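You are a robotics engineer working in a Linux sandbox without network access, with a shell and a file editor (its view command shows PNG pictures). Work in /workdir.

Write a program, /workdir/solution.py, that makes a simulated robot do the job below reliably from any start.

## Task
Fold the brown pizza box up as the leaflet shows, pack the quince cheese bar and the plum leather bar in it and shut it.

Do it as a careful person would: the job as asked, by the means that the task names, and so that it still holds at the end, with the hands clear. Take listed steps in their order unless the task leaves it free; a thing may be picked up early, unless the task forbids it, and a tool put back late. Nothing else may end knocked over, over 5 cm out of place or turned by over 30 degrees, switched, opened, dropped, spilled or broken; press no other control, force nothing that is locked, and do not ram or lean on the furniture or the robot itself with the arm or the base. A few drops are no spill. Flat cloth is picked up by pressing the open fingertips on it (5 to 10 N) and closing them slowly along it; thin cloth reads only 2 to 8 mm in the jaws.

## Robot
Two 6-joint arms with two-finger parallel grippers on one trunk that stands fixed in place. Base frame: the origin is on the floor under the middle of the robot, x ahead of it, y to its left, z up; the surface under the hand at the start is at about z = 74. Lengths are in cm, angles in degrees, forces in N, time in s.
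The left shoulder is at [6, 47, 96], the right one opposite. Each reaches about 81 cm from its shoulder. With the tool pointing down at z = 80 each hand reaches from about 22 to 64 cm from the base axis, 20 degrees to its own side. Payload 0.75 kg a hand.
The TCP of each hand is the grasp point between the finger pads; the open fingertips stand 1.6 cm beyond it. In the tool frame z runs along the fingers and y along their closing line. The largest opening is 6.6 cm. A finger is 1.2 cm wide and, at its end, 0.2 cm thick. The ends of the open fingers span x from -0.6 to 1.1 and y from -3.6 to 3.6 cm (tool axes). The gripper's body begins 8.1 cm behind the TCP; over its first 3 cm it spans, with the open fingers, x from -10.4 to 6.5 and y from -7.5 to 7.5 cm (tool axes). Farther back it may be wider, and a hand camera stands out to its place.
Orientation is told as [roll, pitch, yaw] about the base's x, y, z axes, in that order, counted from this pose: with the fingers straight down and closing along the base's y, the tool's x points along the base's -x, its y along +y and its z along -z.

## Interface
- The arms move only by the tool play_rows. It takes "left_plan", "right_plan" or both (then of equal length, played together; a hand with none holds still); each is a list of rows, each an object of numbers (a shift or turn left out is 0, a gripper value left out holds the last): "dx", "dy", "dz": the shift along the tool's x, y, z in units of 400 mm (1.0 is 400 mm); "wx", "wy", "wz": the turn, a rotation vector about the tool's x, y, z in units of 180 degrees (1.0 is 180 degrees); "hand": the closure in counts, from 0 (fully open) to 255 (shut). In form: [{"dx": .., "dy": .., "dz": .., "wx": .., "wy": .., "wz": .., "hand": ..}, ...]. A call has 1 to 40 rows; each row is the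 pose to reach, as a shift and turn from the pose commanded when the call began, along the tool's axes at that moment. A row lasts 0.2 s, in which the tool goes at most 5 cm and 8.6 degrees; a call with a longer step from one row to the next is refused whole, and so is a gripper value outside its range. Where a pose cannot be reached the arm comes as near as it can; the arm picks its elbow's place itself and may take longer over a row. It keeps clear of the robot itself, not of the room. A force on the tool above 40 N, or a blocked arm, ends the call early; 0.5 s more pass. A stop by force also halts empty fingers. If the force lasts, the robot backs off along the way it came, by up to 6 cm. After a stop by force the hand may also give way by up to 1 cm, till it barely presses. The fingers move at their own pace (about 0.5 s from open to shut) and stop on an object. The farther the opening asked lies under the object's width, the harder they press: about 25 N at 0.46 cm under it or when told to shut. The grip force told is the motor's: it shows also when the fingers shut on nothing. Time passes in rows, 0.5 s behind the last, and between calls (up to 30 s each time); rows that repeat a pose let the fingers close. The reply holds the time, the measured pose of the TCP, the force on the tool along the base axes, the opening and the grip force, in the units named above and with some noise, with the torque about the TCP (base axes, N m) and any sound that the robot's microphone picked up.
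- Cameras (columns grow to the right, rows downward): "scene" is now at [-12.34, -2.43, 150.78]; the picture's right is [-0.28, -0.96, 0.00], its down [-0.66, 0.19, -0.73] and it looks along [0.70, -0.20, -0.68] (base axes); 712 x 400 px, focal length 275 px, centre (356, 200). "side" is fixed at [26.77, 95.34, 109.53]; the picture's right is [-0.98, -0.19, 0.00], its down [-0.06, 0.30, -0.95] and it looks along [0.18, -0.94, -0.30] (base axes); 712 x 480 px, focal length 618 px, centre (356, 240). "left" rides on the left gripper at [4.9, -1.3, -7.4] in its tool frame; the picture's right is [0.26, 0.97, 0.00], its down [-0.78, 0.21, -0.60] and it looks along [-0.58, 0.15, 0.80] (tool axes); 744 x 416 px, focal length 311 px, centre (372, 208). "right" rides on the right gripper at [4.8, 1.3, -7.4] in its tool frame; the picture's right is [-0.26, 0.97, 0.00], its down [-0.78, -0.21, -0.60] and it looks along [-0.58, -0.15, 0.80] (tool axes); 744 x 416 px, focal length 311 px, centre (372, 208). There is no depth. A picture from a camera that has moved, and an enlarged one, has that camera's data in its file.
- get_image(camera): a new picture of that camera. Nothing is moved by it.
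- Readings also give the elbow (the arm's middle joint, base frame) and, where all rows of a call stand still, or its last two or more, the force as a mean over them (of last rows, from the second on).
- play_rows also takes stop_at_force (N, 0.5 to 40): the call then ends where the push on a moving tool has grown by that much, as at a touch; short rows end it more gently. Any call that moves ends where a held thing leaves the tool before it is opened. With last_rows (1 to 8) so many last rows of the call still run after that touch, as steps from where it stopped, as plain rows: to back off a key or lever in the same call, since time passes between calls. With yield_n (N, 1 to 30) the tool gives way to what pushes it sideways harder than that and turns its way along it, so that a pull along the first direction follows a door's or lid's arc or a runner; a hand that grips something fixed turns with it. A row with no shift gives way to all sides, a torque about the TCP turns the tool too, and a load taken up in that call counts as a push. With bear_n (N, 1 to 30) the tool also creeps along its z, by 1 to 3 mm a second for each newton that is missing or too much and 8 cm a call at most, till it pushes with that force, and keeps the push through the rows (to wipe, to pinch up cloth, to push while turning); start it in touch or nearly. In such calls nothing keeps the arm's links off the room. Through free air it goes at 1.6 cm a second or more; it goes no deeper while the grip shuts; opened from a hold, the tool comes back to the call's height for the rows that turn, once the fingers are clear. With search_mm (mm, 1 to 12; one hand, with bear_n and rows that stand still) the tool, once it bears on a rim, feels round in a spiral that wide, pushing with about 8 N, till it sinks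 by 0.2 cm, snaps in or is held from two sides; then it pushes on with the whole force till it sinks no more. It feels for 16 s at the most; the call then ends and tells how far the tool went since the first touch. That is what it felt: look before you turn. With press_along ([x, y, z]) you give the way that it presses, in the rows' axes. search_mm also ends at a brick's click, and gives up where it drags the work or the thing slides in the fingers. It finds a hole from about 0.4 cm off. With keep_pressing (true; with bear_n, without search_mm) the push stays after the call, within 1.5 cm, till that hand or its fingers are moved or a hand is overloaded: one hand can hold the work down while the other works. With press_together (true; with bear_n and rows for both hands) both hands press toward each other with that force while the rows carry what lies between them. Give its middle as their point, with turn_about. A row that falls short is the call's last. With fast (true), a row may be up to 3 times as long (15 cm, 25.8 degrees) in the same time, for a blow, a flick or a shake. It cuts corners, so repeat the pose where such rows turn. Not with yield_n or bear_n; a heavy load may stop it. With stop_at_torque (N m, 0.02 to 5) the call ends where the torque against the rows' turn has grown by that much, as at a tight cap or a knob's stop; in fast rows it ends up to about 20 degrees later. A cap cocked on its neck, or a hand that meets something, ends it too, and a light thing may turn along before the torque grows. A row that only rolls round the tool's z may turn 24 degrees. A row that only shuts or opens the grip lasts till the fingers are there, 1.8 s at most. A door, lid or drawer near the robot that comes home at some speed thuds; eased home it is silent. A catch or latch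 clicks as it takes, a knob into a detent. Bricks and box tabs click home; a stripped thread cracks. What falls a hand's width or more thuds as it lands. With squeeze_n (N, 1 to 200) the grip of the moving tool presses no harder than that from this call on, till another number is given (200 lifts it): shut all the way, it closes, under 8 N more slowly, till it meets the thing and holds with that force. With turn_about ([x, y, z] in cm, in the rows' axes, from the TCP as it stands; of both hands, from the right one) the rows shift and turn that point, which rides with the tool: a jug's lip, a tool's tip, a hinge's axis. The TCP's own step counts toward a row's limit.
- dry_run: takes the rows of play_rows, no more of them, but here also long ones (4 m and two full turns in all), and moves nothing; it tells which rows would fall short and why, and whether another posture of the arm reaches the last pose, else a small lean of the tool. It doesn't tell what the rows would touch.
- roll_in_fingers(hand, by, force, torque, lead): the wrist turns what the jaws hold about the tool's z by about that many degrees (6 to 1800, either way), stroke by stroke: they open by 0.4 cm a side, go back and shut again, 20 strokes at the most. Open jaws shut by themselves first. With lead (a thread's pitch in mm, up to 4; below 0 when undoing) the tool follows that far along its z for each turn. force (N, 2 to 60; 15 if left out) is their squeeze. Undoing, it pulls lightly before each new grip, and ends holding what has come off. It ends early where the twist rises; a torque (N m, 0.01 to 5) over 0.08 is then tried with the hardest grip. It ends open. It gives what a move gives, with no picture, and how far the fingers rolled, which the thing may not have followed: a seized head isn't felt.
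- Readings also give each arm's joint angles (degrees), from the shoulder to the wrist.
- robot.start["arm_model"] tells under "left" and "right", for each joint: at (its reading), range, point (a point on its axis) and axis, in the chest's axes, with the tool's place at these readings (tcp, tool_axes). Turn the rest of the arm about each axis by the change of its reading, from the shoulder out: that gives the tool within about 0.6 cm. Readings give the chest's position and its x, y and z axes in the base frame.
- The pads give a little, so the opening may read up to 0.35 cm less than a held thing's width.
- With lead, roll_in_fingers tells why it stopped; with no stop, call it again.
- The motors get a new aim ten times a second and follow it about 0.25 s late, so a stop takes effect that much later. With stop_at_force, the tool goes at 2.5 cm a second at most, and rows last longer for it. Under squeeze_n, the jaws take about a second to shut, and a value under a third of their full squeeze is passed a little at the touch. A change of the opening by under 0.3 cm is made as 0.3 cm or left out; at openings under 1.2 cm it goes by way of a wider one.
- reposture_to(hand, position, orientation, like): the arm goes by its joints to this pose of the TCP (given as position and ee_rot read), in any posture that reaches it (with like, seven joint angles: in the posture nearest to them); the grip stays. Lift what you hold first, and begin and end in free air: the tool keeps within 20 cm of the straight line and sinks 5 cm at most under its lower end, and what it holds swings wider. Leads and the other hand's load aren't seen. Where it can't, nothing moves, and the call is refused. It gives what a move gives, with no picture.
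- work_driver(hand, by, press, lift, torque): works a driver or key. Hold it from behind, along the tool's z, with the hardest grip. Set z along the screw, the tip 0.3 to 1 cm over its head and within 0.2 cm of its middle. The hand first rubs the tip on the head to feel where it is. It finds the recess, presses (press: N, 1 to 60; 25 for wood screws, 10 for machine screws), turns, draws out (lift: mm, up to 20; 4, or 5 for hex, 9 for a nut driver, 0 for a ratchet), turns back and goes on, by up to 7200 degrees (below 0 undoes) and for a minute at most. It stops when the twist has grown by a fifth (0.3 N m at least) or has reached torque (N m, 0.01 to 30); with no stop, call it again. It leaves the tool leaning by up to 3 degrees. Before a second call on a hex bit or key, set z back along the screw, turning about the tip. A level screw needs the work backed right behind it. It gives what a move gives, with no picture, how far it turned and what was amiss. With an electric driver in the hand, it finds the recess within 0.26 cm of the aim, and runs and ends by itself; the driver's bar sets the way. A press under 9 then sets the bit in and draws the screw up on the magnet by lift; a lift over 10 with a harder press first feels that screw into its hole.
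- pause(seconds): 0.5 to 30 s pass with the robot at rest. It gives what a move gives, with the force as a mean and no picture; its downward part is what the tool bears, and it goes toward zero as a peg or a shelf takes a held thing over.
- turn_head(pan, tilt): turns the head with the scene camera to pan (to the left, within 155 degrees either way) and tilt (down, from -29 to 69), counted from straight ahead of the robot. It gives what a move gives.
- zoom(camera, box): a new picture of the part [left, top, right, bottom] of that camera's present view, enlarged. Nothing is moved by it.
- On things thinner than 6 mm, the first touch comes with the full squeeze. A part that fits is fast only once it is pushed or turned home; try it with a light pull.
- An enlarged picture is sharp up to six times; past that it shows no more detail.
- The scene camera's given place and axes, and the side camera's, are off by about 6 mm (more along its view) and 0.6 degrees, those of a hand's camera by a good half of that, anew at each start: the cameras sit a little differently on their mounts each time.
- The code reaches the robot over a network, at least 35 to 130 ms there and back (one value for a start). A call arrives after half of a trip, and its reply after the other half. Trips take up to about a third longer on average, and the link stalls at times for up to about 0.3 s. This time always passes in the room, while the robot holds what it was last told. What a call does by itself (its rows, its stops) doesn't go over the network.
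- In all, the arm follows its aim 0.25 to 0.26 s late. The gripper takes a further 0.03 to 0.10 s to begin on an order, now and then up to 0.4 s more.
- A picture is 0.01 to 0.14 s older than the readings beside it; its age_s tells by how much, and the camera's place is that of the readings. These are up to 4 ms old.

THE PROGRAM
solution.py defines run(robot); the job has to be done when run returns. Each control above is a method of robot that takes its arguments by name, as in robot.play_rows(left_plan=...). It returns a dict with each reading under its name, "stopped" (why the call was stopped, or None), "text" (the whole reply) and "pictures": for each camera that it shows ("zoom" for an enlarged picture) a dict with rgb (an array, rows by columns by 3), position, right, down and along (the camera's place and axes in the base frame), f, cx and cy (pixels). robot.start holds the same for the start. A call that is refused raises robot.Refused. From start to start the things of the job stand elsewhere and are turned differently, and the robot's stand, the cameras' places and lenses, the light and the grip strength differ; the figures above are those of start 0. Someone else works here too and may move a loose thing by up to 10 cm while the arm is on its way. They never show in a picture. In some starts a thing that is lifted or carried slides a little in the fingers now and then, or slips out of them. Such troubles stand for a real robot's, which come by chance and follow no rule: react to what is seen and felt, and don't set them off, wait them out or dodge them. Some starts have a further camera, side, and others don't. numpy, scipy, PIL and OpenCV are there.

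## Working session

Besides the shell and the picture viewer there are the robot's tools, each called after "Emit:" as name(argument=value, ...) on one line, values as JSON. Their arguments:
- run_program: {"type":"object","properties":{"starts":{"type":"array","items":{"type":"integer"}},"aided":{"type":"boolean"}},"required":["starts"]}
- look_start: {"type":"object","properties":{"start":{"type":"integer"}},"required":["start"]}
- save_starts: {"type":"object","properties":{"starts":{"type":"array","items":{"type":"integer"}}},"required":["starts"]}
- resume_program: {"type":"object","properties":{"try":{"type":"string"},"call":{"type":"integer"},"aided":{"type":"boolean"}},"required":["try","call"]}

Start 0 reads:
time_s: 0.0
left_position: [28.34, 5.63, 107.27]
left_ee_rot: [0.9, 0.4, -0.3]
left_ft_force: [0.9, -1.8, 0.3]
left_wrist_torque: [0.06, 0.04, -0.02]
left_opening: 6.6
left_finger_force: 0.1
left_joint angles: [61.7, 24.9, 0.0, 52.5, 0.0, 103.6, 61.3]
left_elbow: [14.59, 31.11, 120.7]
right_position: [30.86, -17.24, 107.56]
right_ee_rot: [-0.5, 0.5, 0.2]
right_ft_force: [-0.4, 0.5, 0.3]
right_wrist_torque: [-0.05, 0.04, 0.02]
right_opening: 6.6
right_finger_force: 0.1
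right_joint angles: [50.1, 6.1, 0.0, 79.4, 0.1, 95.2, 49.8]
right_elbow: [11.89, -40.0, 125.21]
chest position: [0.01, -0.01, 96.01]
chest axes: [[1.0, -0.0002, 0.0], [0.0002, 1.0, 0.0], [0.0, 0.0, 1.0]]
head pan, tilt: [-16.2, 43.0]
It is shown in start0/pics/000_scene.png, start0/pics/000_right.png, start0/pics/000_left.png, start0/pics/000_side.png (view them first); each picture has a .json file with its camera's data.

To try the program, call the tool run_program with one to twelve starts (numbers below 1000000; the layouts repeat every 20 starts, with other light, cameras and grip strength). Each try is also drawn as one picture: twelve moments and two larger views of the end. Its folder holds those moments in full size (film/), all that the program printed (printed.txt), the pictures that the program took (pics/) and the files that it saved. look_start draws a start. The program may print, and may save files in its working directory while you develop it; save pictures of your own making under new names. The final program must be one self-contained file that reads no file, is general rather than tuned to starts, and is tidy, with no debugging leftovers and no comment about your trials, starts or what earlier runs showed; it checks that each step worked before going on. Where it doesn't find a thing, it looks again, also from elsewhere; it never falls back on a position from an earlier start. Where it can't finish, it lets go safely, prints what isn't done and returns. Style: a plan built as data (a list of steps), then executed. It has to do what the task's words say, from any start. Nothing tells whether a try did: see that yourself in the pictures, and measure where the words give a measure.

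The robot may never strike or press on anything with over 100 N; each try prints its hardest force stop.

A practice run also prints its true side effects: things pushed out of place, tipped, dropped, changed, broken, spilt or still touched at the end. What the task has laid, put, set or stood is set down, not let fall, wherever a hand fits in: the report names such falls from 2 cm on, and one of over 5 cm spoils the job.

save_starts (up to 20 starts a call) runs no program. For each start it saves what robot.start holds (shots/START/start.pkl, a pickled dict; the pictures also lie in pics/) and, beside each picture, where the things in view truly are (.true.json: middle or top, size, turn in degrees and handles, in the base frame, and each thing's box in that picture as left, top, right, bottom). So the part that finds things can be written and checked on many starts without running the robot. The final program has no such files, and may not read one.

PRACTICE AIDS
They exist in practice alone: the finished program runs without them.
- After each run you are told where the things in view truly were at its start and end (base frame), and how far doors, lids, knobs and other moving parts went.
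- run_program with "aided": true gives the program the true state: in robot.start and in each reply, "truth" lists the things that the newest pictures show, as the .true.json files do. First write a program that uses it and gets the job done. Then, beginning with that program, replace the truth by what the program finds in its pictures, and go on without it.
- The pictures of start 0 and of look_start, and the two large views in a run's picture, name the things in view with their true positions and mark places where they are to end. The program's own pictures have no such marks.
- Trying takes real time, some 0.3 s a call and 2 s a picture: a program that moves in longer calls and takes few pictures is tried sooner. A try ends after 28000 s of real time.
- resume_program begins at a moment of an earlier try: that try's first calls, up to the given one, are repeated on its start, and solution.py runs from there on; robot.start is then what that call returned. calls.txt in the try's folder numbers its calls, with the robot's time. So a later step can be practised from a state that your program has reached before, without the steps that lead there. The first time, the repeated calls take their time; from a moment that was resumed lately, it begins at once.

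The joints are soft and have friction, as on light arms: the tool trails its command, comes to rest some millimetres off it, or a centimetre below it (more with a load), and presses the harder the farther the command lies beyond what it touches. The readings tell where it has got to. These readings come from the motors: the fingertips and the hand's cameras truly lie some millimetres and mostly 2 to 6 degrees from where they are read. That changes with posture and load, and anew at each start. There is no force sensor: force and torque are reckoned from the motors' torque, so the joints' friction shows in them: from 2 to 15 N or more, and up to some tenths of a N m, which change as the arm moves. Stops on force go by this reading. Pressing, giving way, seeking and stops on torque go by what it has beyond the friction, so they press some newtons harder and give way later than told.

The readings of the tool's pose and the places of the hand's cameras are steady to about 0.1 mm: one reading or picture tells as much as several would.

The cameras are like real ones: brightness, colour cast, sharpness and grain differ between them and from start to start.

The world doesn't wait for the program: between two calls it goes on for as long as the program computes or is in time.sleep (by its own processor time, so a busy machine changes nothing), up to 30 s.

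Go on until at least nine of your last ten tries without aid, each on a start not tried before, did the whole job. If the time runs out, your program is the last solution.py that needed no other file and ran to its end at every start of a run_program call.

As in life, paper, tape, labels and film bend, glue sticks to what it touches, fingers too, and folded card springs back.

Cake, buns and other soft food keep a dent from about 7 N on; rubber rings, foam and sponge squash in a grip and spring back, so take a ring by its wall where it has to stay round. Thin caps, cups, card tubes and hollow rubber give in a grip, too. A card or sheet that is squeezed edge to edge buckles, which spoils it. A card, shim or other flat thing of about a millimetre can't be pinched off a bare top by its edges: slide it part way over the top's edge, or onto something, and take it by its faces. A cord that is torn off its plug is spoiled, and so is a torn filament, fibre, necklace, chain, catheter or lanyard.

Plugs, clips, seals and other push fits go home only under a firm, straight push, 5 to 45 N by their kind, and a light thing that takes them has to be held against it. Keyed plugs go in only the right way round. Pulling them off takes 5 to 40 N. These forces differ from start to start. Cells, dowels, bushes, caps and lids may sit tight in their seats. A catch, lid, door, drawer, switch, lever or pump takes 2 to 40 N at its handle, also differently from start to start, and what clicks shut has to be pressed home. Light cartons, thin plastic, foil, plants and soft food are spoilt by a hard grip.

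```bash
cd /workdir; ls -laR . | head -60; nproc; free -g; python3 -V
```

```text
.:
total 16
drwxr-xr-x  4 agent agent 4096 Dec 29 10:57 .
drwxr-xr-x 22 root  root  4096 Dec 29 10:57 ..
drwxr-xr-x  2 agent agent 4096 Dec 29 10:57 pics
drwxr-xr-x  3 agent agent 4096 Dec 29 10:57 start0

./pics:
total 8
drwxr-xr-x 2 agent agent 4096 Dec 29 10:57 .
drwxr-xr-x 4 agent agent 4096 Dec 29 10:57 ..

./start0:
total 12
drwxr-xr-x 3 agent agent 4096 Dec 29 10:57 .
drwxr-xr-x 4 agent agent 4096 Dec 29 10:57 ..
drwxr-xr-x 2 agent agent 4096 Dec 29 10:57 pics

./start0/pics:
total 1720
drwxr-xr-x 2 agent agent   4096 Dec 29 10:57 .
drwxr-xr-x 3 agent agent   4096 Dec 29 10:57 ..
-rw-r--r-- 1 agent agent    195 Jan  1  1970 000_left.json
-rw-r--r-- 1 agent agent 449751 Jan  1  1970 000_left.png
-rw-r--r-- 1 agent agent    198 Jan  1  1970 000_right.json
-rw-r--r-- 1 agent agent 376463 Jan  1  1970 000_right.png
-rw-r--r-- 1 agent agent    198 Jan  1  1970 000_scene.json
-rw-r--r-- 1 agent agent 418417 Jan  1  1970 000_scene.png
-rw-r--r-- 1 agent agent    196 Jan  1  1970 000_side.json
-rw-r--r-- 1 agent agent 486954 Jan  1  1970 000_side.png
2
               total        used        free      shared  buff/cache   available
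Mem:               3           0           3           0           0           3
Swap:              0           0           0
Python 3.13.15
```

View /workdir/start0/pics/000_scene.png

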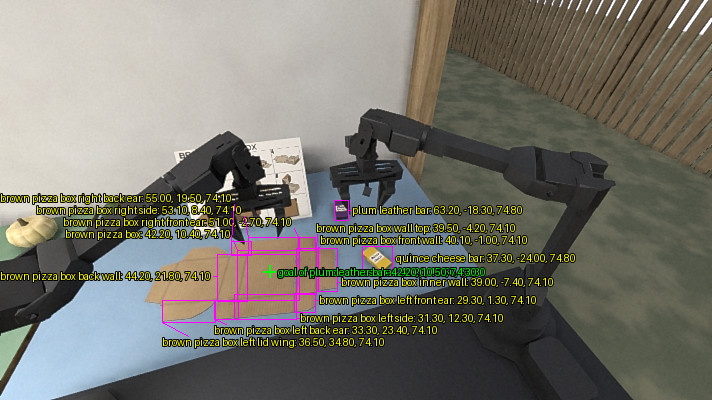

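View /workdir/start0/pics/000_right.png

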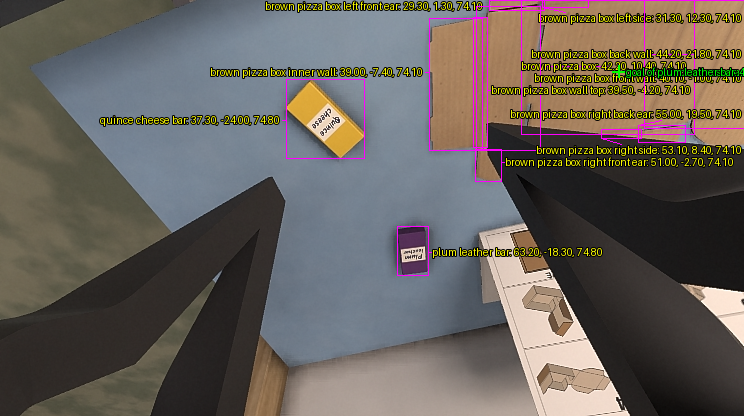

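View /workdir/start0/pics/000_left.png

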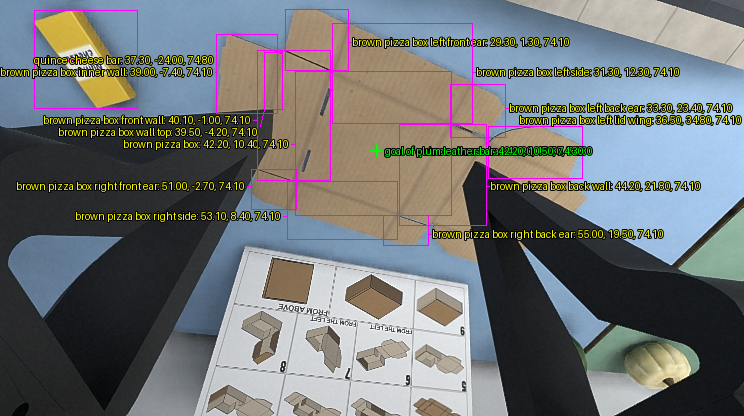

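View /workdir/start0/pics/000_side.png

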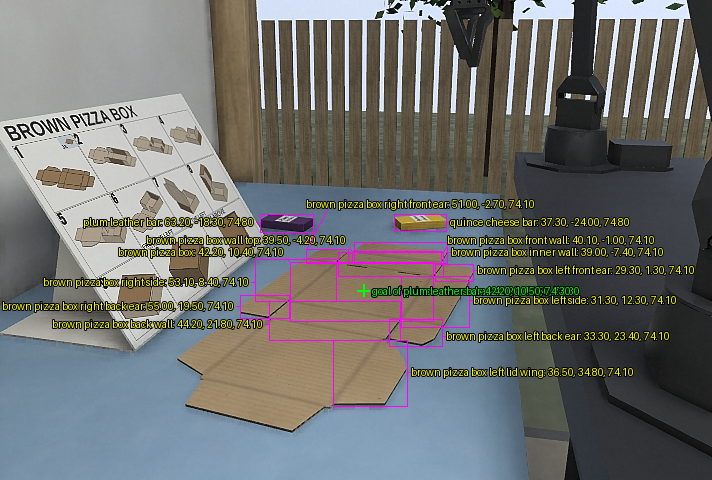

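Emit:
save_starts(starts=[0,1,2,3,4,5,6,7,8,9,10,11,12,13,14,15,16,17,18,19])

```text
shots/0: start.pkl, pics/000_scene.true.json, pics/000_right.true.json, pics/000_left.true.json, pics/000_side.true.json
shots/1: start.pkl, pics/000_scene.true.json, pics/000_right.true.json, pics/000_left.true.json, pics/000_side.true.json
shots/2: start.pkl, pics/000_scene.true.json, pics/000_right.true.json, pics/000_left.true.json, pics/000_side.true.json
shots/3: start.pkl, pics/000_scene.true.json, pics/000_right.true.json, pics/000_left.true.json, pics/000_side.true.json
shots/4: start.pkl, pics/000_scene.true.json, pics/000_right.true.json, pics/000_left.true.json, pics/000_side.true.json
shots/5: start.pkl, pics/000_scene.true.json, pics/000_right.true.json, pics/000_left.true.json, pics/000_side.true.json
shots/6: start.pkl, pics/000_scene.true.json, pics/000_right.true.json, pics/000_left.true.json, pics/000_side.true.json
shots/7: start.pkl, pics/000_scene.true.json, pics/000_right.true.json, pics/000_left.true.json, pics/000_side.true.json
shots/8: start.pkl, pics/000_scene.true.json, pics/000_right.true.json, pics/000_left.true.json, pics/000_side.true.json
shots/9: start.pkl, pics/000_scene.true.json, pics/000_right.true.json, pics/000_left.true.json, pics/000_side.true.json
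shots/10: start.pkl, pics/000_scene.true.json, pics/000_right.true.json, pics/000_left.true.json, pics/000_side.true.json
shots/11: start.pkl, pics/000_scene.true.json, pics/000_right.true.json, pics/000_left.true.json, pics/000_side.true.json
shots/12: start.pkl, pics/000_scene.true.json, pics/000_right.true.json, pics/000_left.true.json, pics/000_side.true.json
shots/13: start.pkl, pics/000_scene.true.json, pics/000_right.true.json, pics/000_left.true.json, pics/000_side.true.json
shots/14: start.pkl, pics/000_scene.true.json, pics/000_right.true.json, pics/000_left.true.json, pics/000_side.true.json
shots/15: start.pkl, pics/000_scene.true.json, pics/000_right.true.json, pics/000_left.true.json, pics/000_side.true.json
shots/16: start.pkl, pics/000_scene.true.json, pics/000_right.true.json, pics/000_left.true.json, pics/000_side.true.json
shots/17: start.pkl, pics/000_scene.true.json, pics/000_right.true.json, pics/000_left.true.json, pics/000_side.true.json
shots/18: start.pkl, pics/000_scene.true.json, pics/000_right.true.json, pics/000_left.true.json, pics/000_side.true.json
shots/19: start.pkl, pics/000_scene.true.json, pics/000_right.true.json, pics/000_left.true.json, pics/000_side.true.json
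```

```bash
cd /workdir; cat start0/pics/*.json; ls -R shots | head -40
```

```text
{"position": [23.44, 4.21, 114.71], "right": [-0.2499, 0.9682, 0.0166], "down": [0.7804, 0.1912, 0.5954], "along": [0.5733, 0.1617, -0.8033], "f": 310.6, "cx": 372.0, "cy": 208.0, "age_s": 0.046}{"position": [26.17, -15.86, 115.09], "right": [0.2532, 0.9674, -0.0097], "down": [0.781, -0.1984, 0.5921], "along": [0.5709, -0.1575, -0.8058], "f": 310.6, "cx": 372.0, "cy": 208.0, "age_s": 0.022}{"position": [-12.34, -2.43, 150.78], "right": [-0.2797, -0.9601, 0.0], "down": [-0.6553, 0.1909, -0.7309], "along": [0.7017, -0.2044, -0.6825], "f": 275.3, "cx": 356.0, "cy": 200.0, "age_s": 0.039}{"position": [26.77, 95.34, 109.53], "right": [-0.9814, -0.1921, 0.0], "down": [-0.0582, 0.2972, -0.953], "along": [0.1831, -0.9353, -0.3029], "f": 617.9, "cx": 356.0, "cy": 240.0, "age_s": 0.052}shots:
0
1
10
11
12
13
14
15
16
17
18
19
2
3
4
5
6
7
8
9

shots/0:
pics
start.pkl

shots/0/pics:
000_left.json
000_left.png
000_left.true.json
000_right.json
000_right.png
000_right.true.json
000_scene.json
000_scene.png
000_scene.true.json
000_side.json
000_side.png
000_side.true.json
```

```bash
cd /workdir; cat shots/0/pics/000_scene.true.json; echo; cat shots/0/pics/000_left.true.json; echo; python3 -c "
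import pickle, pprint
d=pickle.load(open('shots/0/start.pkl','rb'))
for k,v in d.items():
    if k=='pictures':
        for c,p in v.items(): print(c,{a:(b if a!='rgb' else b.shape) for a,b in p.items()})
    else:
        print(k); pprint.pprint(v,width=200)
"; pip list 2>/dev/null
```

```text
{"time_s": 0.0, "things": [{"name": "brown pizza box", "centre": [42.2, 10.4, 74.1], "size": [16.3, 17.3, 0.3], "yaw": -10.0, "tilt": 0, "foot_top_z": [74.0, 74.3], "box": [237, 250, 299, 300]}, {"name": "quince cheese bar", "centre": [37.3, -24.0, 74.8], "size": [4.6, 9.5, 1.7], "yaw": -64.0, "tilt": 0, "foot_top_z": [74.0, 75.7], "box": [362, 246, 392, 273]}, {"name": "brown pizza box inside", "top": [42.2, 10.5, 74.3], "size": [13.6, 13.6], "yaw": -10.0}, {"name": "plum leather bar", "centre": [63.2, -18.3, 74.8], "size": [4.6, 9.5, 1.7], "yaw": -99.0, "tilt": 0, "foot_top_z": [74.0, 75.7], "box": [334, 200, 348, 220]}, {"name": "brown pizza box left front ear", "centre": [29.3, 1.3, 74.1], "handles": [[30.0, -1.2, 74.1]], "moves": "turns", "axis": [-0.98, 0.18, 0.0], "pivot": [29.7, 4.2, 74.1], "now": -0.0, "shut_open": [90.0, 0.0], "box": [294, 293, 315, 312]}, {"name": "brown pizza box left side", "centre": [31.3, 12.3, 74.1], "moves": "turns", "axis": [0.18, 0.98, 0.0], "pivot": [34.1, 11.8, 74.1], "now": -0.0, "shut_open": [90.0, 0.0], "box": [234, 294, 296, 319]}, {"name": "brown pizza box inner wall", "centre": [39.0, -7.4, 74.1], "handles": [[38.6, -9.4, 74.1]], "moves": "turns", "axis": [-0.98, 0.18, 0.0], "pivot": [39.5, -4.5, 74.1], "now": -0.0, "shut_open": [90.0, 0.0], "box": [318, 248, 337, 291]}, {"name": "brown pizza box front wall", "centre": [40.1, -1.0, 74.1], "moves": "turns", "axis": [-0.98, 0.18, 0.0], "pivot": [40.6, 1.8, 74.1], "now": -0.0, "shut_open":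 [90.0, 0.0], "box": [296, 248, 316, 294]}, {"name": "brown pizza box wall top", "centre": [39.5, -4.2, 74.1], "moves": "turns", "axis": [-0.98, 0.18, 0.0], "pivot": [39.6, -3.9, 74.1], "now": -0.0, "shut_open": [90.0, 0.0], "box": [316, 249, 318, 291]}, {"name": "brown pizza box left back ear", "centre": [33.3, 23.4, 74.1], "handles": [[34.8, 25.4, 74.1]], "moves": "turns", "axis": [0.98, -0.18, 0.0], "pivot": [32.7, 20.5, 74.1], "now": 0.0, "shut_open": [90.0, 0.0], "box": [214, 300, 238, 319]}, {"name": "brown pizza box back wall", "centre": [44.2, 21.8, 74.1], "moves": "turns", "axis": [0.98, -0.18, 0.0], "pivot": [43.7, 18.9, 74.1], "now": -0.0, "shut_open": [90.0, 0.0], "box": [217, 254, 247, 301]}, {"name": "brown pizza box right front ear", "centre": [51.0, -2.7, 74.1], "handles": [[50.2, -4.8, 74.1]], "moves": "turns", "axis": [-0.98, 0.18, 0.0], "pivot": [51.6, 0.2, 74.1], "now": -0.0, "shut_open": [90.0, 0.0], "box": [298, 237, 315, 250]}, {"name": "brown pizza box right side", "centre": [53.1, 8.4, 74.1], "moves": "turns", "axis": [-0.18, -0.98, 0.0], "pivot": [50.2, 8.9, 74.1], "now": -0.0, "shut_open": [90.0, 0.0], "box": [248, 237, 299, 254]}, {"name": "brown pizza box left lid wing", "centre": [36.5, 34.8, 74.1], "handles": [[34.8, 36.5, 74.1]], "moves": "turns", "axis": [0.18, 0.98, 0.0], "pivot": [38.6, 34.0, 74.1], "now": 0.0, "shut_open": [90.0, 0.0], "box": [162, 300, 215, 322]}, {"name": "brown pizza box right back ear", "centre": [55.0, 19.5, 74.1], "handles": [[55.0, 21.8, 74.1]], "moves": "turns", "axis": [0.98, -0.18, 0.0], "pivot": [54.6, 16.6, 74.1], "now": 0.0, "shut_open": [90.0, 0.0], "box": [231, 241, 251, 255]}]}
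{"time_s": 0.0, "things": [{"name": "brown pizza box", "centre": [42.2, 10.4, 74.1], "size": [16.3, 17.3, 0.3], "yaw": -10.0, "tilt": 0, "foot_top_z": [74.0, 74.3], "box": [295, 71, 451, 215]}, {"name": "quince cheese bar", "centre": [37.3, -24.0, 74.8], "size": [4.6, 9.5, 1.7], "yaw": -64.0, "tilt": 0, "foot_top_z": [74.0, 75.7], "box": [34, 10, 137, 108]}, {"name": "brown pizza box inside", "top": [42.2, 10.5, 74.3], "size": [13.6, 13.6], "yaw": -10.0}, {"name": "plum leather bar", "centre": [63.2, -18.3, 74.8], "size": [4.6, 9.5, 1.7], "yaw": -99.0, "tilt": 0, "foot_top_z": [74.0, 75.7]}, {"name": "brown pizza box left front ear", "centre": [29.3, 1.3, 74.1], "handles": [[30.0, -1.2, 74.1]], "moves": "turns", "axis": [-0.98, 0.18, 0.0], "pivot": [29.7, 4.2, 74.1], "now": -0.0, "shut_open": [90.0, 0.0], "box": [285, 9, 348, 70]}, {"name": "brown pizza box left side", "centre": [31.3, 12.3, 74.1], "moves": "turns", "axis": [0.18, 0.98, 0.0], "pivot": [34.1, 11.8, 74.1], "now": -0.0, "shut_open": [90.0, 0.0], "box": [332, 23, 472, 123]}, {"name": "brown pizza box inner wall", "centre": [39.0, -7.4, 74.1], "handles": [[38.6, -9.4, 74.1]], "moves": "turns", "axis": [-0.98, 0.18, 0.0], "pivot": [39.5, -4.5, 74.1], "now": -0.0, "shut_open": [90.0, 0.0], "box": [216, 34, 277, 113]}, {"name": "brown pizza box front wall", "centre": [40.1, -1.0, 74.1], "moves": "turns", "axis": [-0.98, 0.18, 0.0], "pivot": [40.6, 1.8, 74.1], "now": -0.0, "shut_open": [90.0, 0.0], "box": [257, 50, 330, 180]}, {"name": "brown pizza box wall top", "centre": [39.5, -4.2, 74.1], "moves": "turns", "axis": [-0.98, 0.18, 0.0], "pivot": [39.6, -3.9, 74.1], "now": -0.0, "shut_open": [90.0, 0.0], "box": [264, 52, 282, 109]}, {"name": "brown pizza box left back ear", "centre": [33.3, 23.4, 74.1], "handles":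 [[34.8, 25.4, 74.1]], "moves": "turns", "axis": [0.98, -0.18, 0.0], "pivot": [32.7, 20.5, 74.1], "now": 0.0, "shut_open": [90.0, 0.0], "box": [450, 84, 505, 137]}, {"name": "brown pizza box back wall", "centre": [44.2, 21.8, 74.1], "moves": "turns", "axis": [0.98, -0.18, 0.0], "pivot": [43.7, 18.9, 74.1], "now": -0.0, "shut_open": [90.0, 0.0], "box": [399, 124, 486, 225]}, {"name": "brown pizza box right front ear", "centre": [51.0, -2.7, 74.1], "handles": [[50.2, -4.8, 74.1]], "moves": "turns", "axis": [-0.98, 0.18, 0.0], "pivot": [51.6, 0.2, 74.1], "now": -0.0, "shut_open": [90.0, 0.0], "box": [251, 169, 296, 209]}, {"name": "brown pizza box right side", "centre": [53.1, 8.4, 74.1], "moves": "turns", "axis": [-0.18, -0.98, 0.0], "pivot": [50.2, 8.9, 74.1], "now": -0.0, "shut_open": [90.0, 0.0], "box": [287, 181, 397, 239]}, {"name": "brown pizza box left lid wing", "centre": [36.5, 34.8, 74.1], "handles": [[34.8, 36.5, 74.1]], "moves": "turns", "axis": [0.18, 0.98, 0.0], "pivot": [38.6, 34.0, 74.1], "now": 0.0, "shut_open": [90.0, 0.0], "box": [488, 126, 582, 178]}, {"name": "brown pizza box right back ear", "centre": [55.0, 19.5, 74.1], "handles": [[55.0, 21.8, 74.1]], "moves": "turns", "axis": [0.98, -0.18, 0.0], "pivot": [54.6, 16.6, 74.1], "now": 0.0, "shut_open": [90.0, 0.0], "box": [383, 215, 428, 245]}]}
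stopped
None
text
('time_s: 0.0\n'
 'left_position: [28.34, 5.63, 107.27]\n'
 'left_ee_rot: [0.9, 0.4, -0.3]\n'
 'left_ft_force: [0.9, -1.8, 0.3]\n'
 'left_wrist_torque: [0.06, 0.04, -0.02]\n'
 'left_opening: 6.6\n'
 'left_finger_force: 0.1\n'
 'left_joint angles: [61.7, 24.9, 0.0, 52.5, 0.0, 103.6, 61.3]\n'
 'left_elbow: [14.59, 31.11, 120.7]\n'
 'right_position: [30.86, -17.24, 107.56]\n'
 'right_ee_rot: [-0.5, 0.5, 0.2]\n'
 'right_ft_force: [-0.4, 0.5, 0.3]\n'
 'right_wrist_torque: [-0.05, 0.04, 0.02]\n'
 'right_opening: 6.6\n'
 'right_finger_force: 0.1\n'
 'right_joint angles: [50.1, 6.1, 0.0, 79.4, 0.1, 95.2, 49.8]\n'
 'right_elbow: [11.89, -40.0, 125.21]\n'
 'chest position: [0.01, -0.01, 96.01]\n'
 'chest axes: [[1.0, -0.0002, 0.0], [0.0002, 1.0, 0.0], [0.0, 0.0, 1.0]]\n'
 'head pan, tilt: [-16.2, 43.0]')
time_s
0.0
left_position
[28.34, 5.63, 107.27]
left_ee_rot
[0.9, 0.4, -0.3]
left_ft_force
[0.9, -1.8, 0.3]
left_wrist_torque
[0.06, 0.04, -0.02]
left_opening
6.6
left_finger_force
0.1
left_joint angles
[61.7, 24.9, 0.0, 52.5, 0.0, 103.6, 61.3]
left_elbow
[14.59, 31.11, 120.7]
right_position
[30.86, -17.24, 107.56]
right_ee_rot
[-0.5, 0.5, 0.2]
right_ft_force
[-0.4, 0.5, 0.3]
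right_wrist_torque
[-0.05, 0.04, 0.02]
right_opening
6.6
right_finger_force
0.1
right_joint angles
[50.1, 6.1, 0.0, 79.4, 0.1, 95.2, 49.8]
right_elbow
[11.89, -40.0, 125.21]
chest position
[0.01, -0.01, 96.01]
chest axes
[[1.0, -0.0002, 0.0], [0.0002, 1.0, 0.0], [0.0, 0.0, 1.0]]
head pan, tilt
[-16.2, 43.0]
scene {'position': array([-12.34,  -2.43, 150.78]), 'right': array([-0.2797, -0.9601,  0.    ]), 'down': array([-0.6553,  0.1909, -0.7309]), 'along': array([ 0.7017, -0.2044, -0.6825]), 'f': 275.3, 'cx': 356.0, 'cy': 200.0, 'age_s': 0.039, 'rgb': (400, 712, 3)}
right {'position': array([ 26.17, -15.86, 115.09]), 'right': array([ 0.2532,  0.9674, -0.0097]), 'down': array([ 0.781 , -0.1984,  0.5921]), 'along': array([ 0.5709, -0.1575, -0.8058]), 'f': 310.6, 'cx': 372.0, 'cy': 208.0, 'age_s': 0.022, 'rgb': (416, 744, 3)}
left {'position': array([ 23.44,   4.21, 114.71]), 'right': array([-0.2499,  0.9682,  0.0166]), 'down': array([0.7804, 0.1912, 0.5954]), 'along': array([ 0.5733,  0.1617, -0.8033]), 'f': 310.6, 'cx': 372.0, 'cy': 208.0, 'age_s': 0.046, 'rgb': (416, 744, 3)}
side {'position': array([ 26.77,  95.34, 109.53]), 'right': array([-0.9814, -0.1921,  0.    ]), 'down': array([-0.0582,  0.2972, -0.953 ]), 'along': array([ 0.1831, -0.9353, -0.3029]), 'f': 617.9, 'cx': 356.0, 'cy': 240.0, 'age_s': 0.052, 'rgb': (480, 712, 3)}
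arm_model
{'left': {'at': [61.68, 24.93, 0.0, 52.47, -0.02, 103.56, 61.34],
          'axis': [[0.0, 0.0, -1.0], [0.8803, 0.4744, 0.0], [0.0, 0.0, 0.0], [0.8803, 0.4744, 0.0], [-0.463, 0.8591, -0.2181], [0.8803, 0.4745, 0.0003], [0.0077, -0.0149, 0.9999]],
          'point': [[6.0, 47.0, -4.81], [6.0, 47.0, 0.0], [6.0, 47.0, 0.0], [14.56, 31.11, 24.69], [23.82, 13.93, 29.06], [28.45, 5.34, 31.24], [28.37, 5.5, 20.76]],
          'range': [[-175.0, 175.0], [-104.0, 70.0], [0.0, 0.0], [2.0, 178.0], [-175.0, 175.0], [-105.0, 126.0], [-175.0, 175.0]],
          'slides': [False, False, False, False, False, False, False],
          'tcp': [28.31, 5.64, 11.26],
          'tool_axes': [[-1.0, 0.0049, 0.007], [0.005, 0.9999, 0.0149], [-0.0069, 0.0149, -0.9999]]},
 'right': {'at': [50.07, 6.15, 0.0, 79.36, 0.13, 95.22, 49.79],
           'axis': [[0.0, 0.0, 1.0], [-0.7669, 0.6418, 0.0], [0.0, 0.0, 0.0], [-0.7669, 0.6418, 0.0], [0.6398, 0.7645, 0.0783], [-0.767, 0.6417, 0.0023], [-0.01, -0.0083, -0.9999]],
           'point': [[6.0, -47.0, -4.8], [6.0, -47.0, 0.0], [6.0, -47.0, 0.0], [11.86, -40.0, 29.19], [24.66, -24.71, 30.76], [31.06, -17.06, 31.54], [30.95, -17.15, 21.07]],
           'range': [[-175.0, 175.0], [-104.0, 70.0], [0.0, 0.0], [2.0, 178.0], [-175.0, 175.0], [-105.0, 126.0], [-175.0, 175.0]],
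           'slides': [False, False, False, False, False, False, False],
           'tcp': [30.87, -17.23, 11.57],
           'tool_axes': [[-0.9999, -0.0044, 0.0092], [-0.0044, 1.0, -0.0083], [-0.0092, -0.0083, -0.9999]]}}
```

```bash
cd /workdir; mkdir -p tmp; python3 -c "
from PIL import Image
import numpy as np
for cam,(w,h) in (('scene',(712,400)),):
  for part in range(3):
    ids=list(range(part*8,min(20,part*8+8)))
    im=Image.new('RGB',(w*2,h*4))
    for k,i in enumerate(ids):
        im.paste(Image.open(f'shots/{i}/pics/000_{cam}.png'),((k%2)*w,(k//2)*h))
    im.save(f'tmp/m_{cam}_{part}.png')
"
```

```text
(no output)
```

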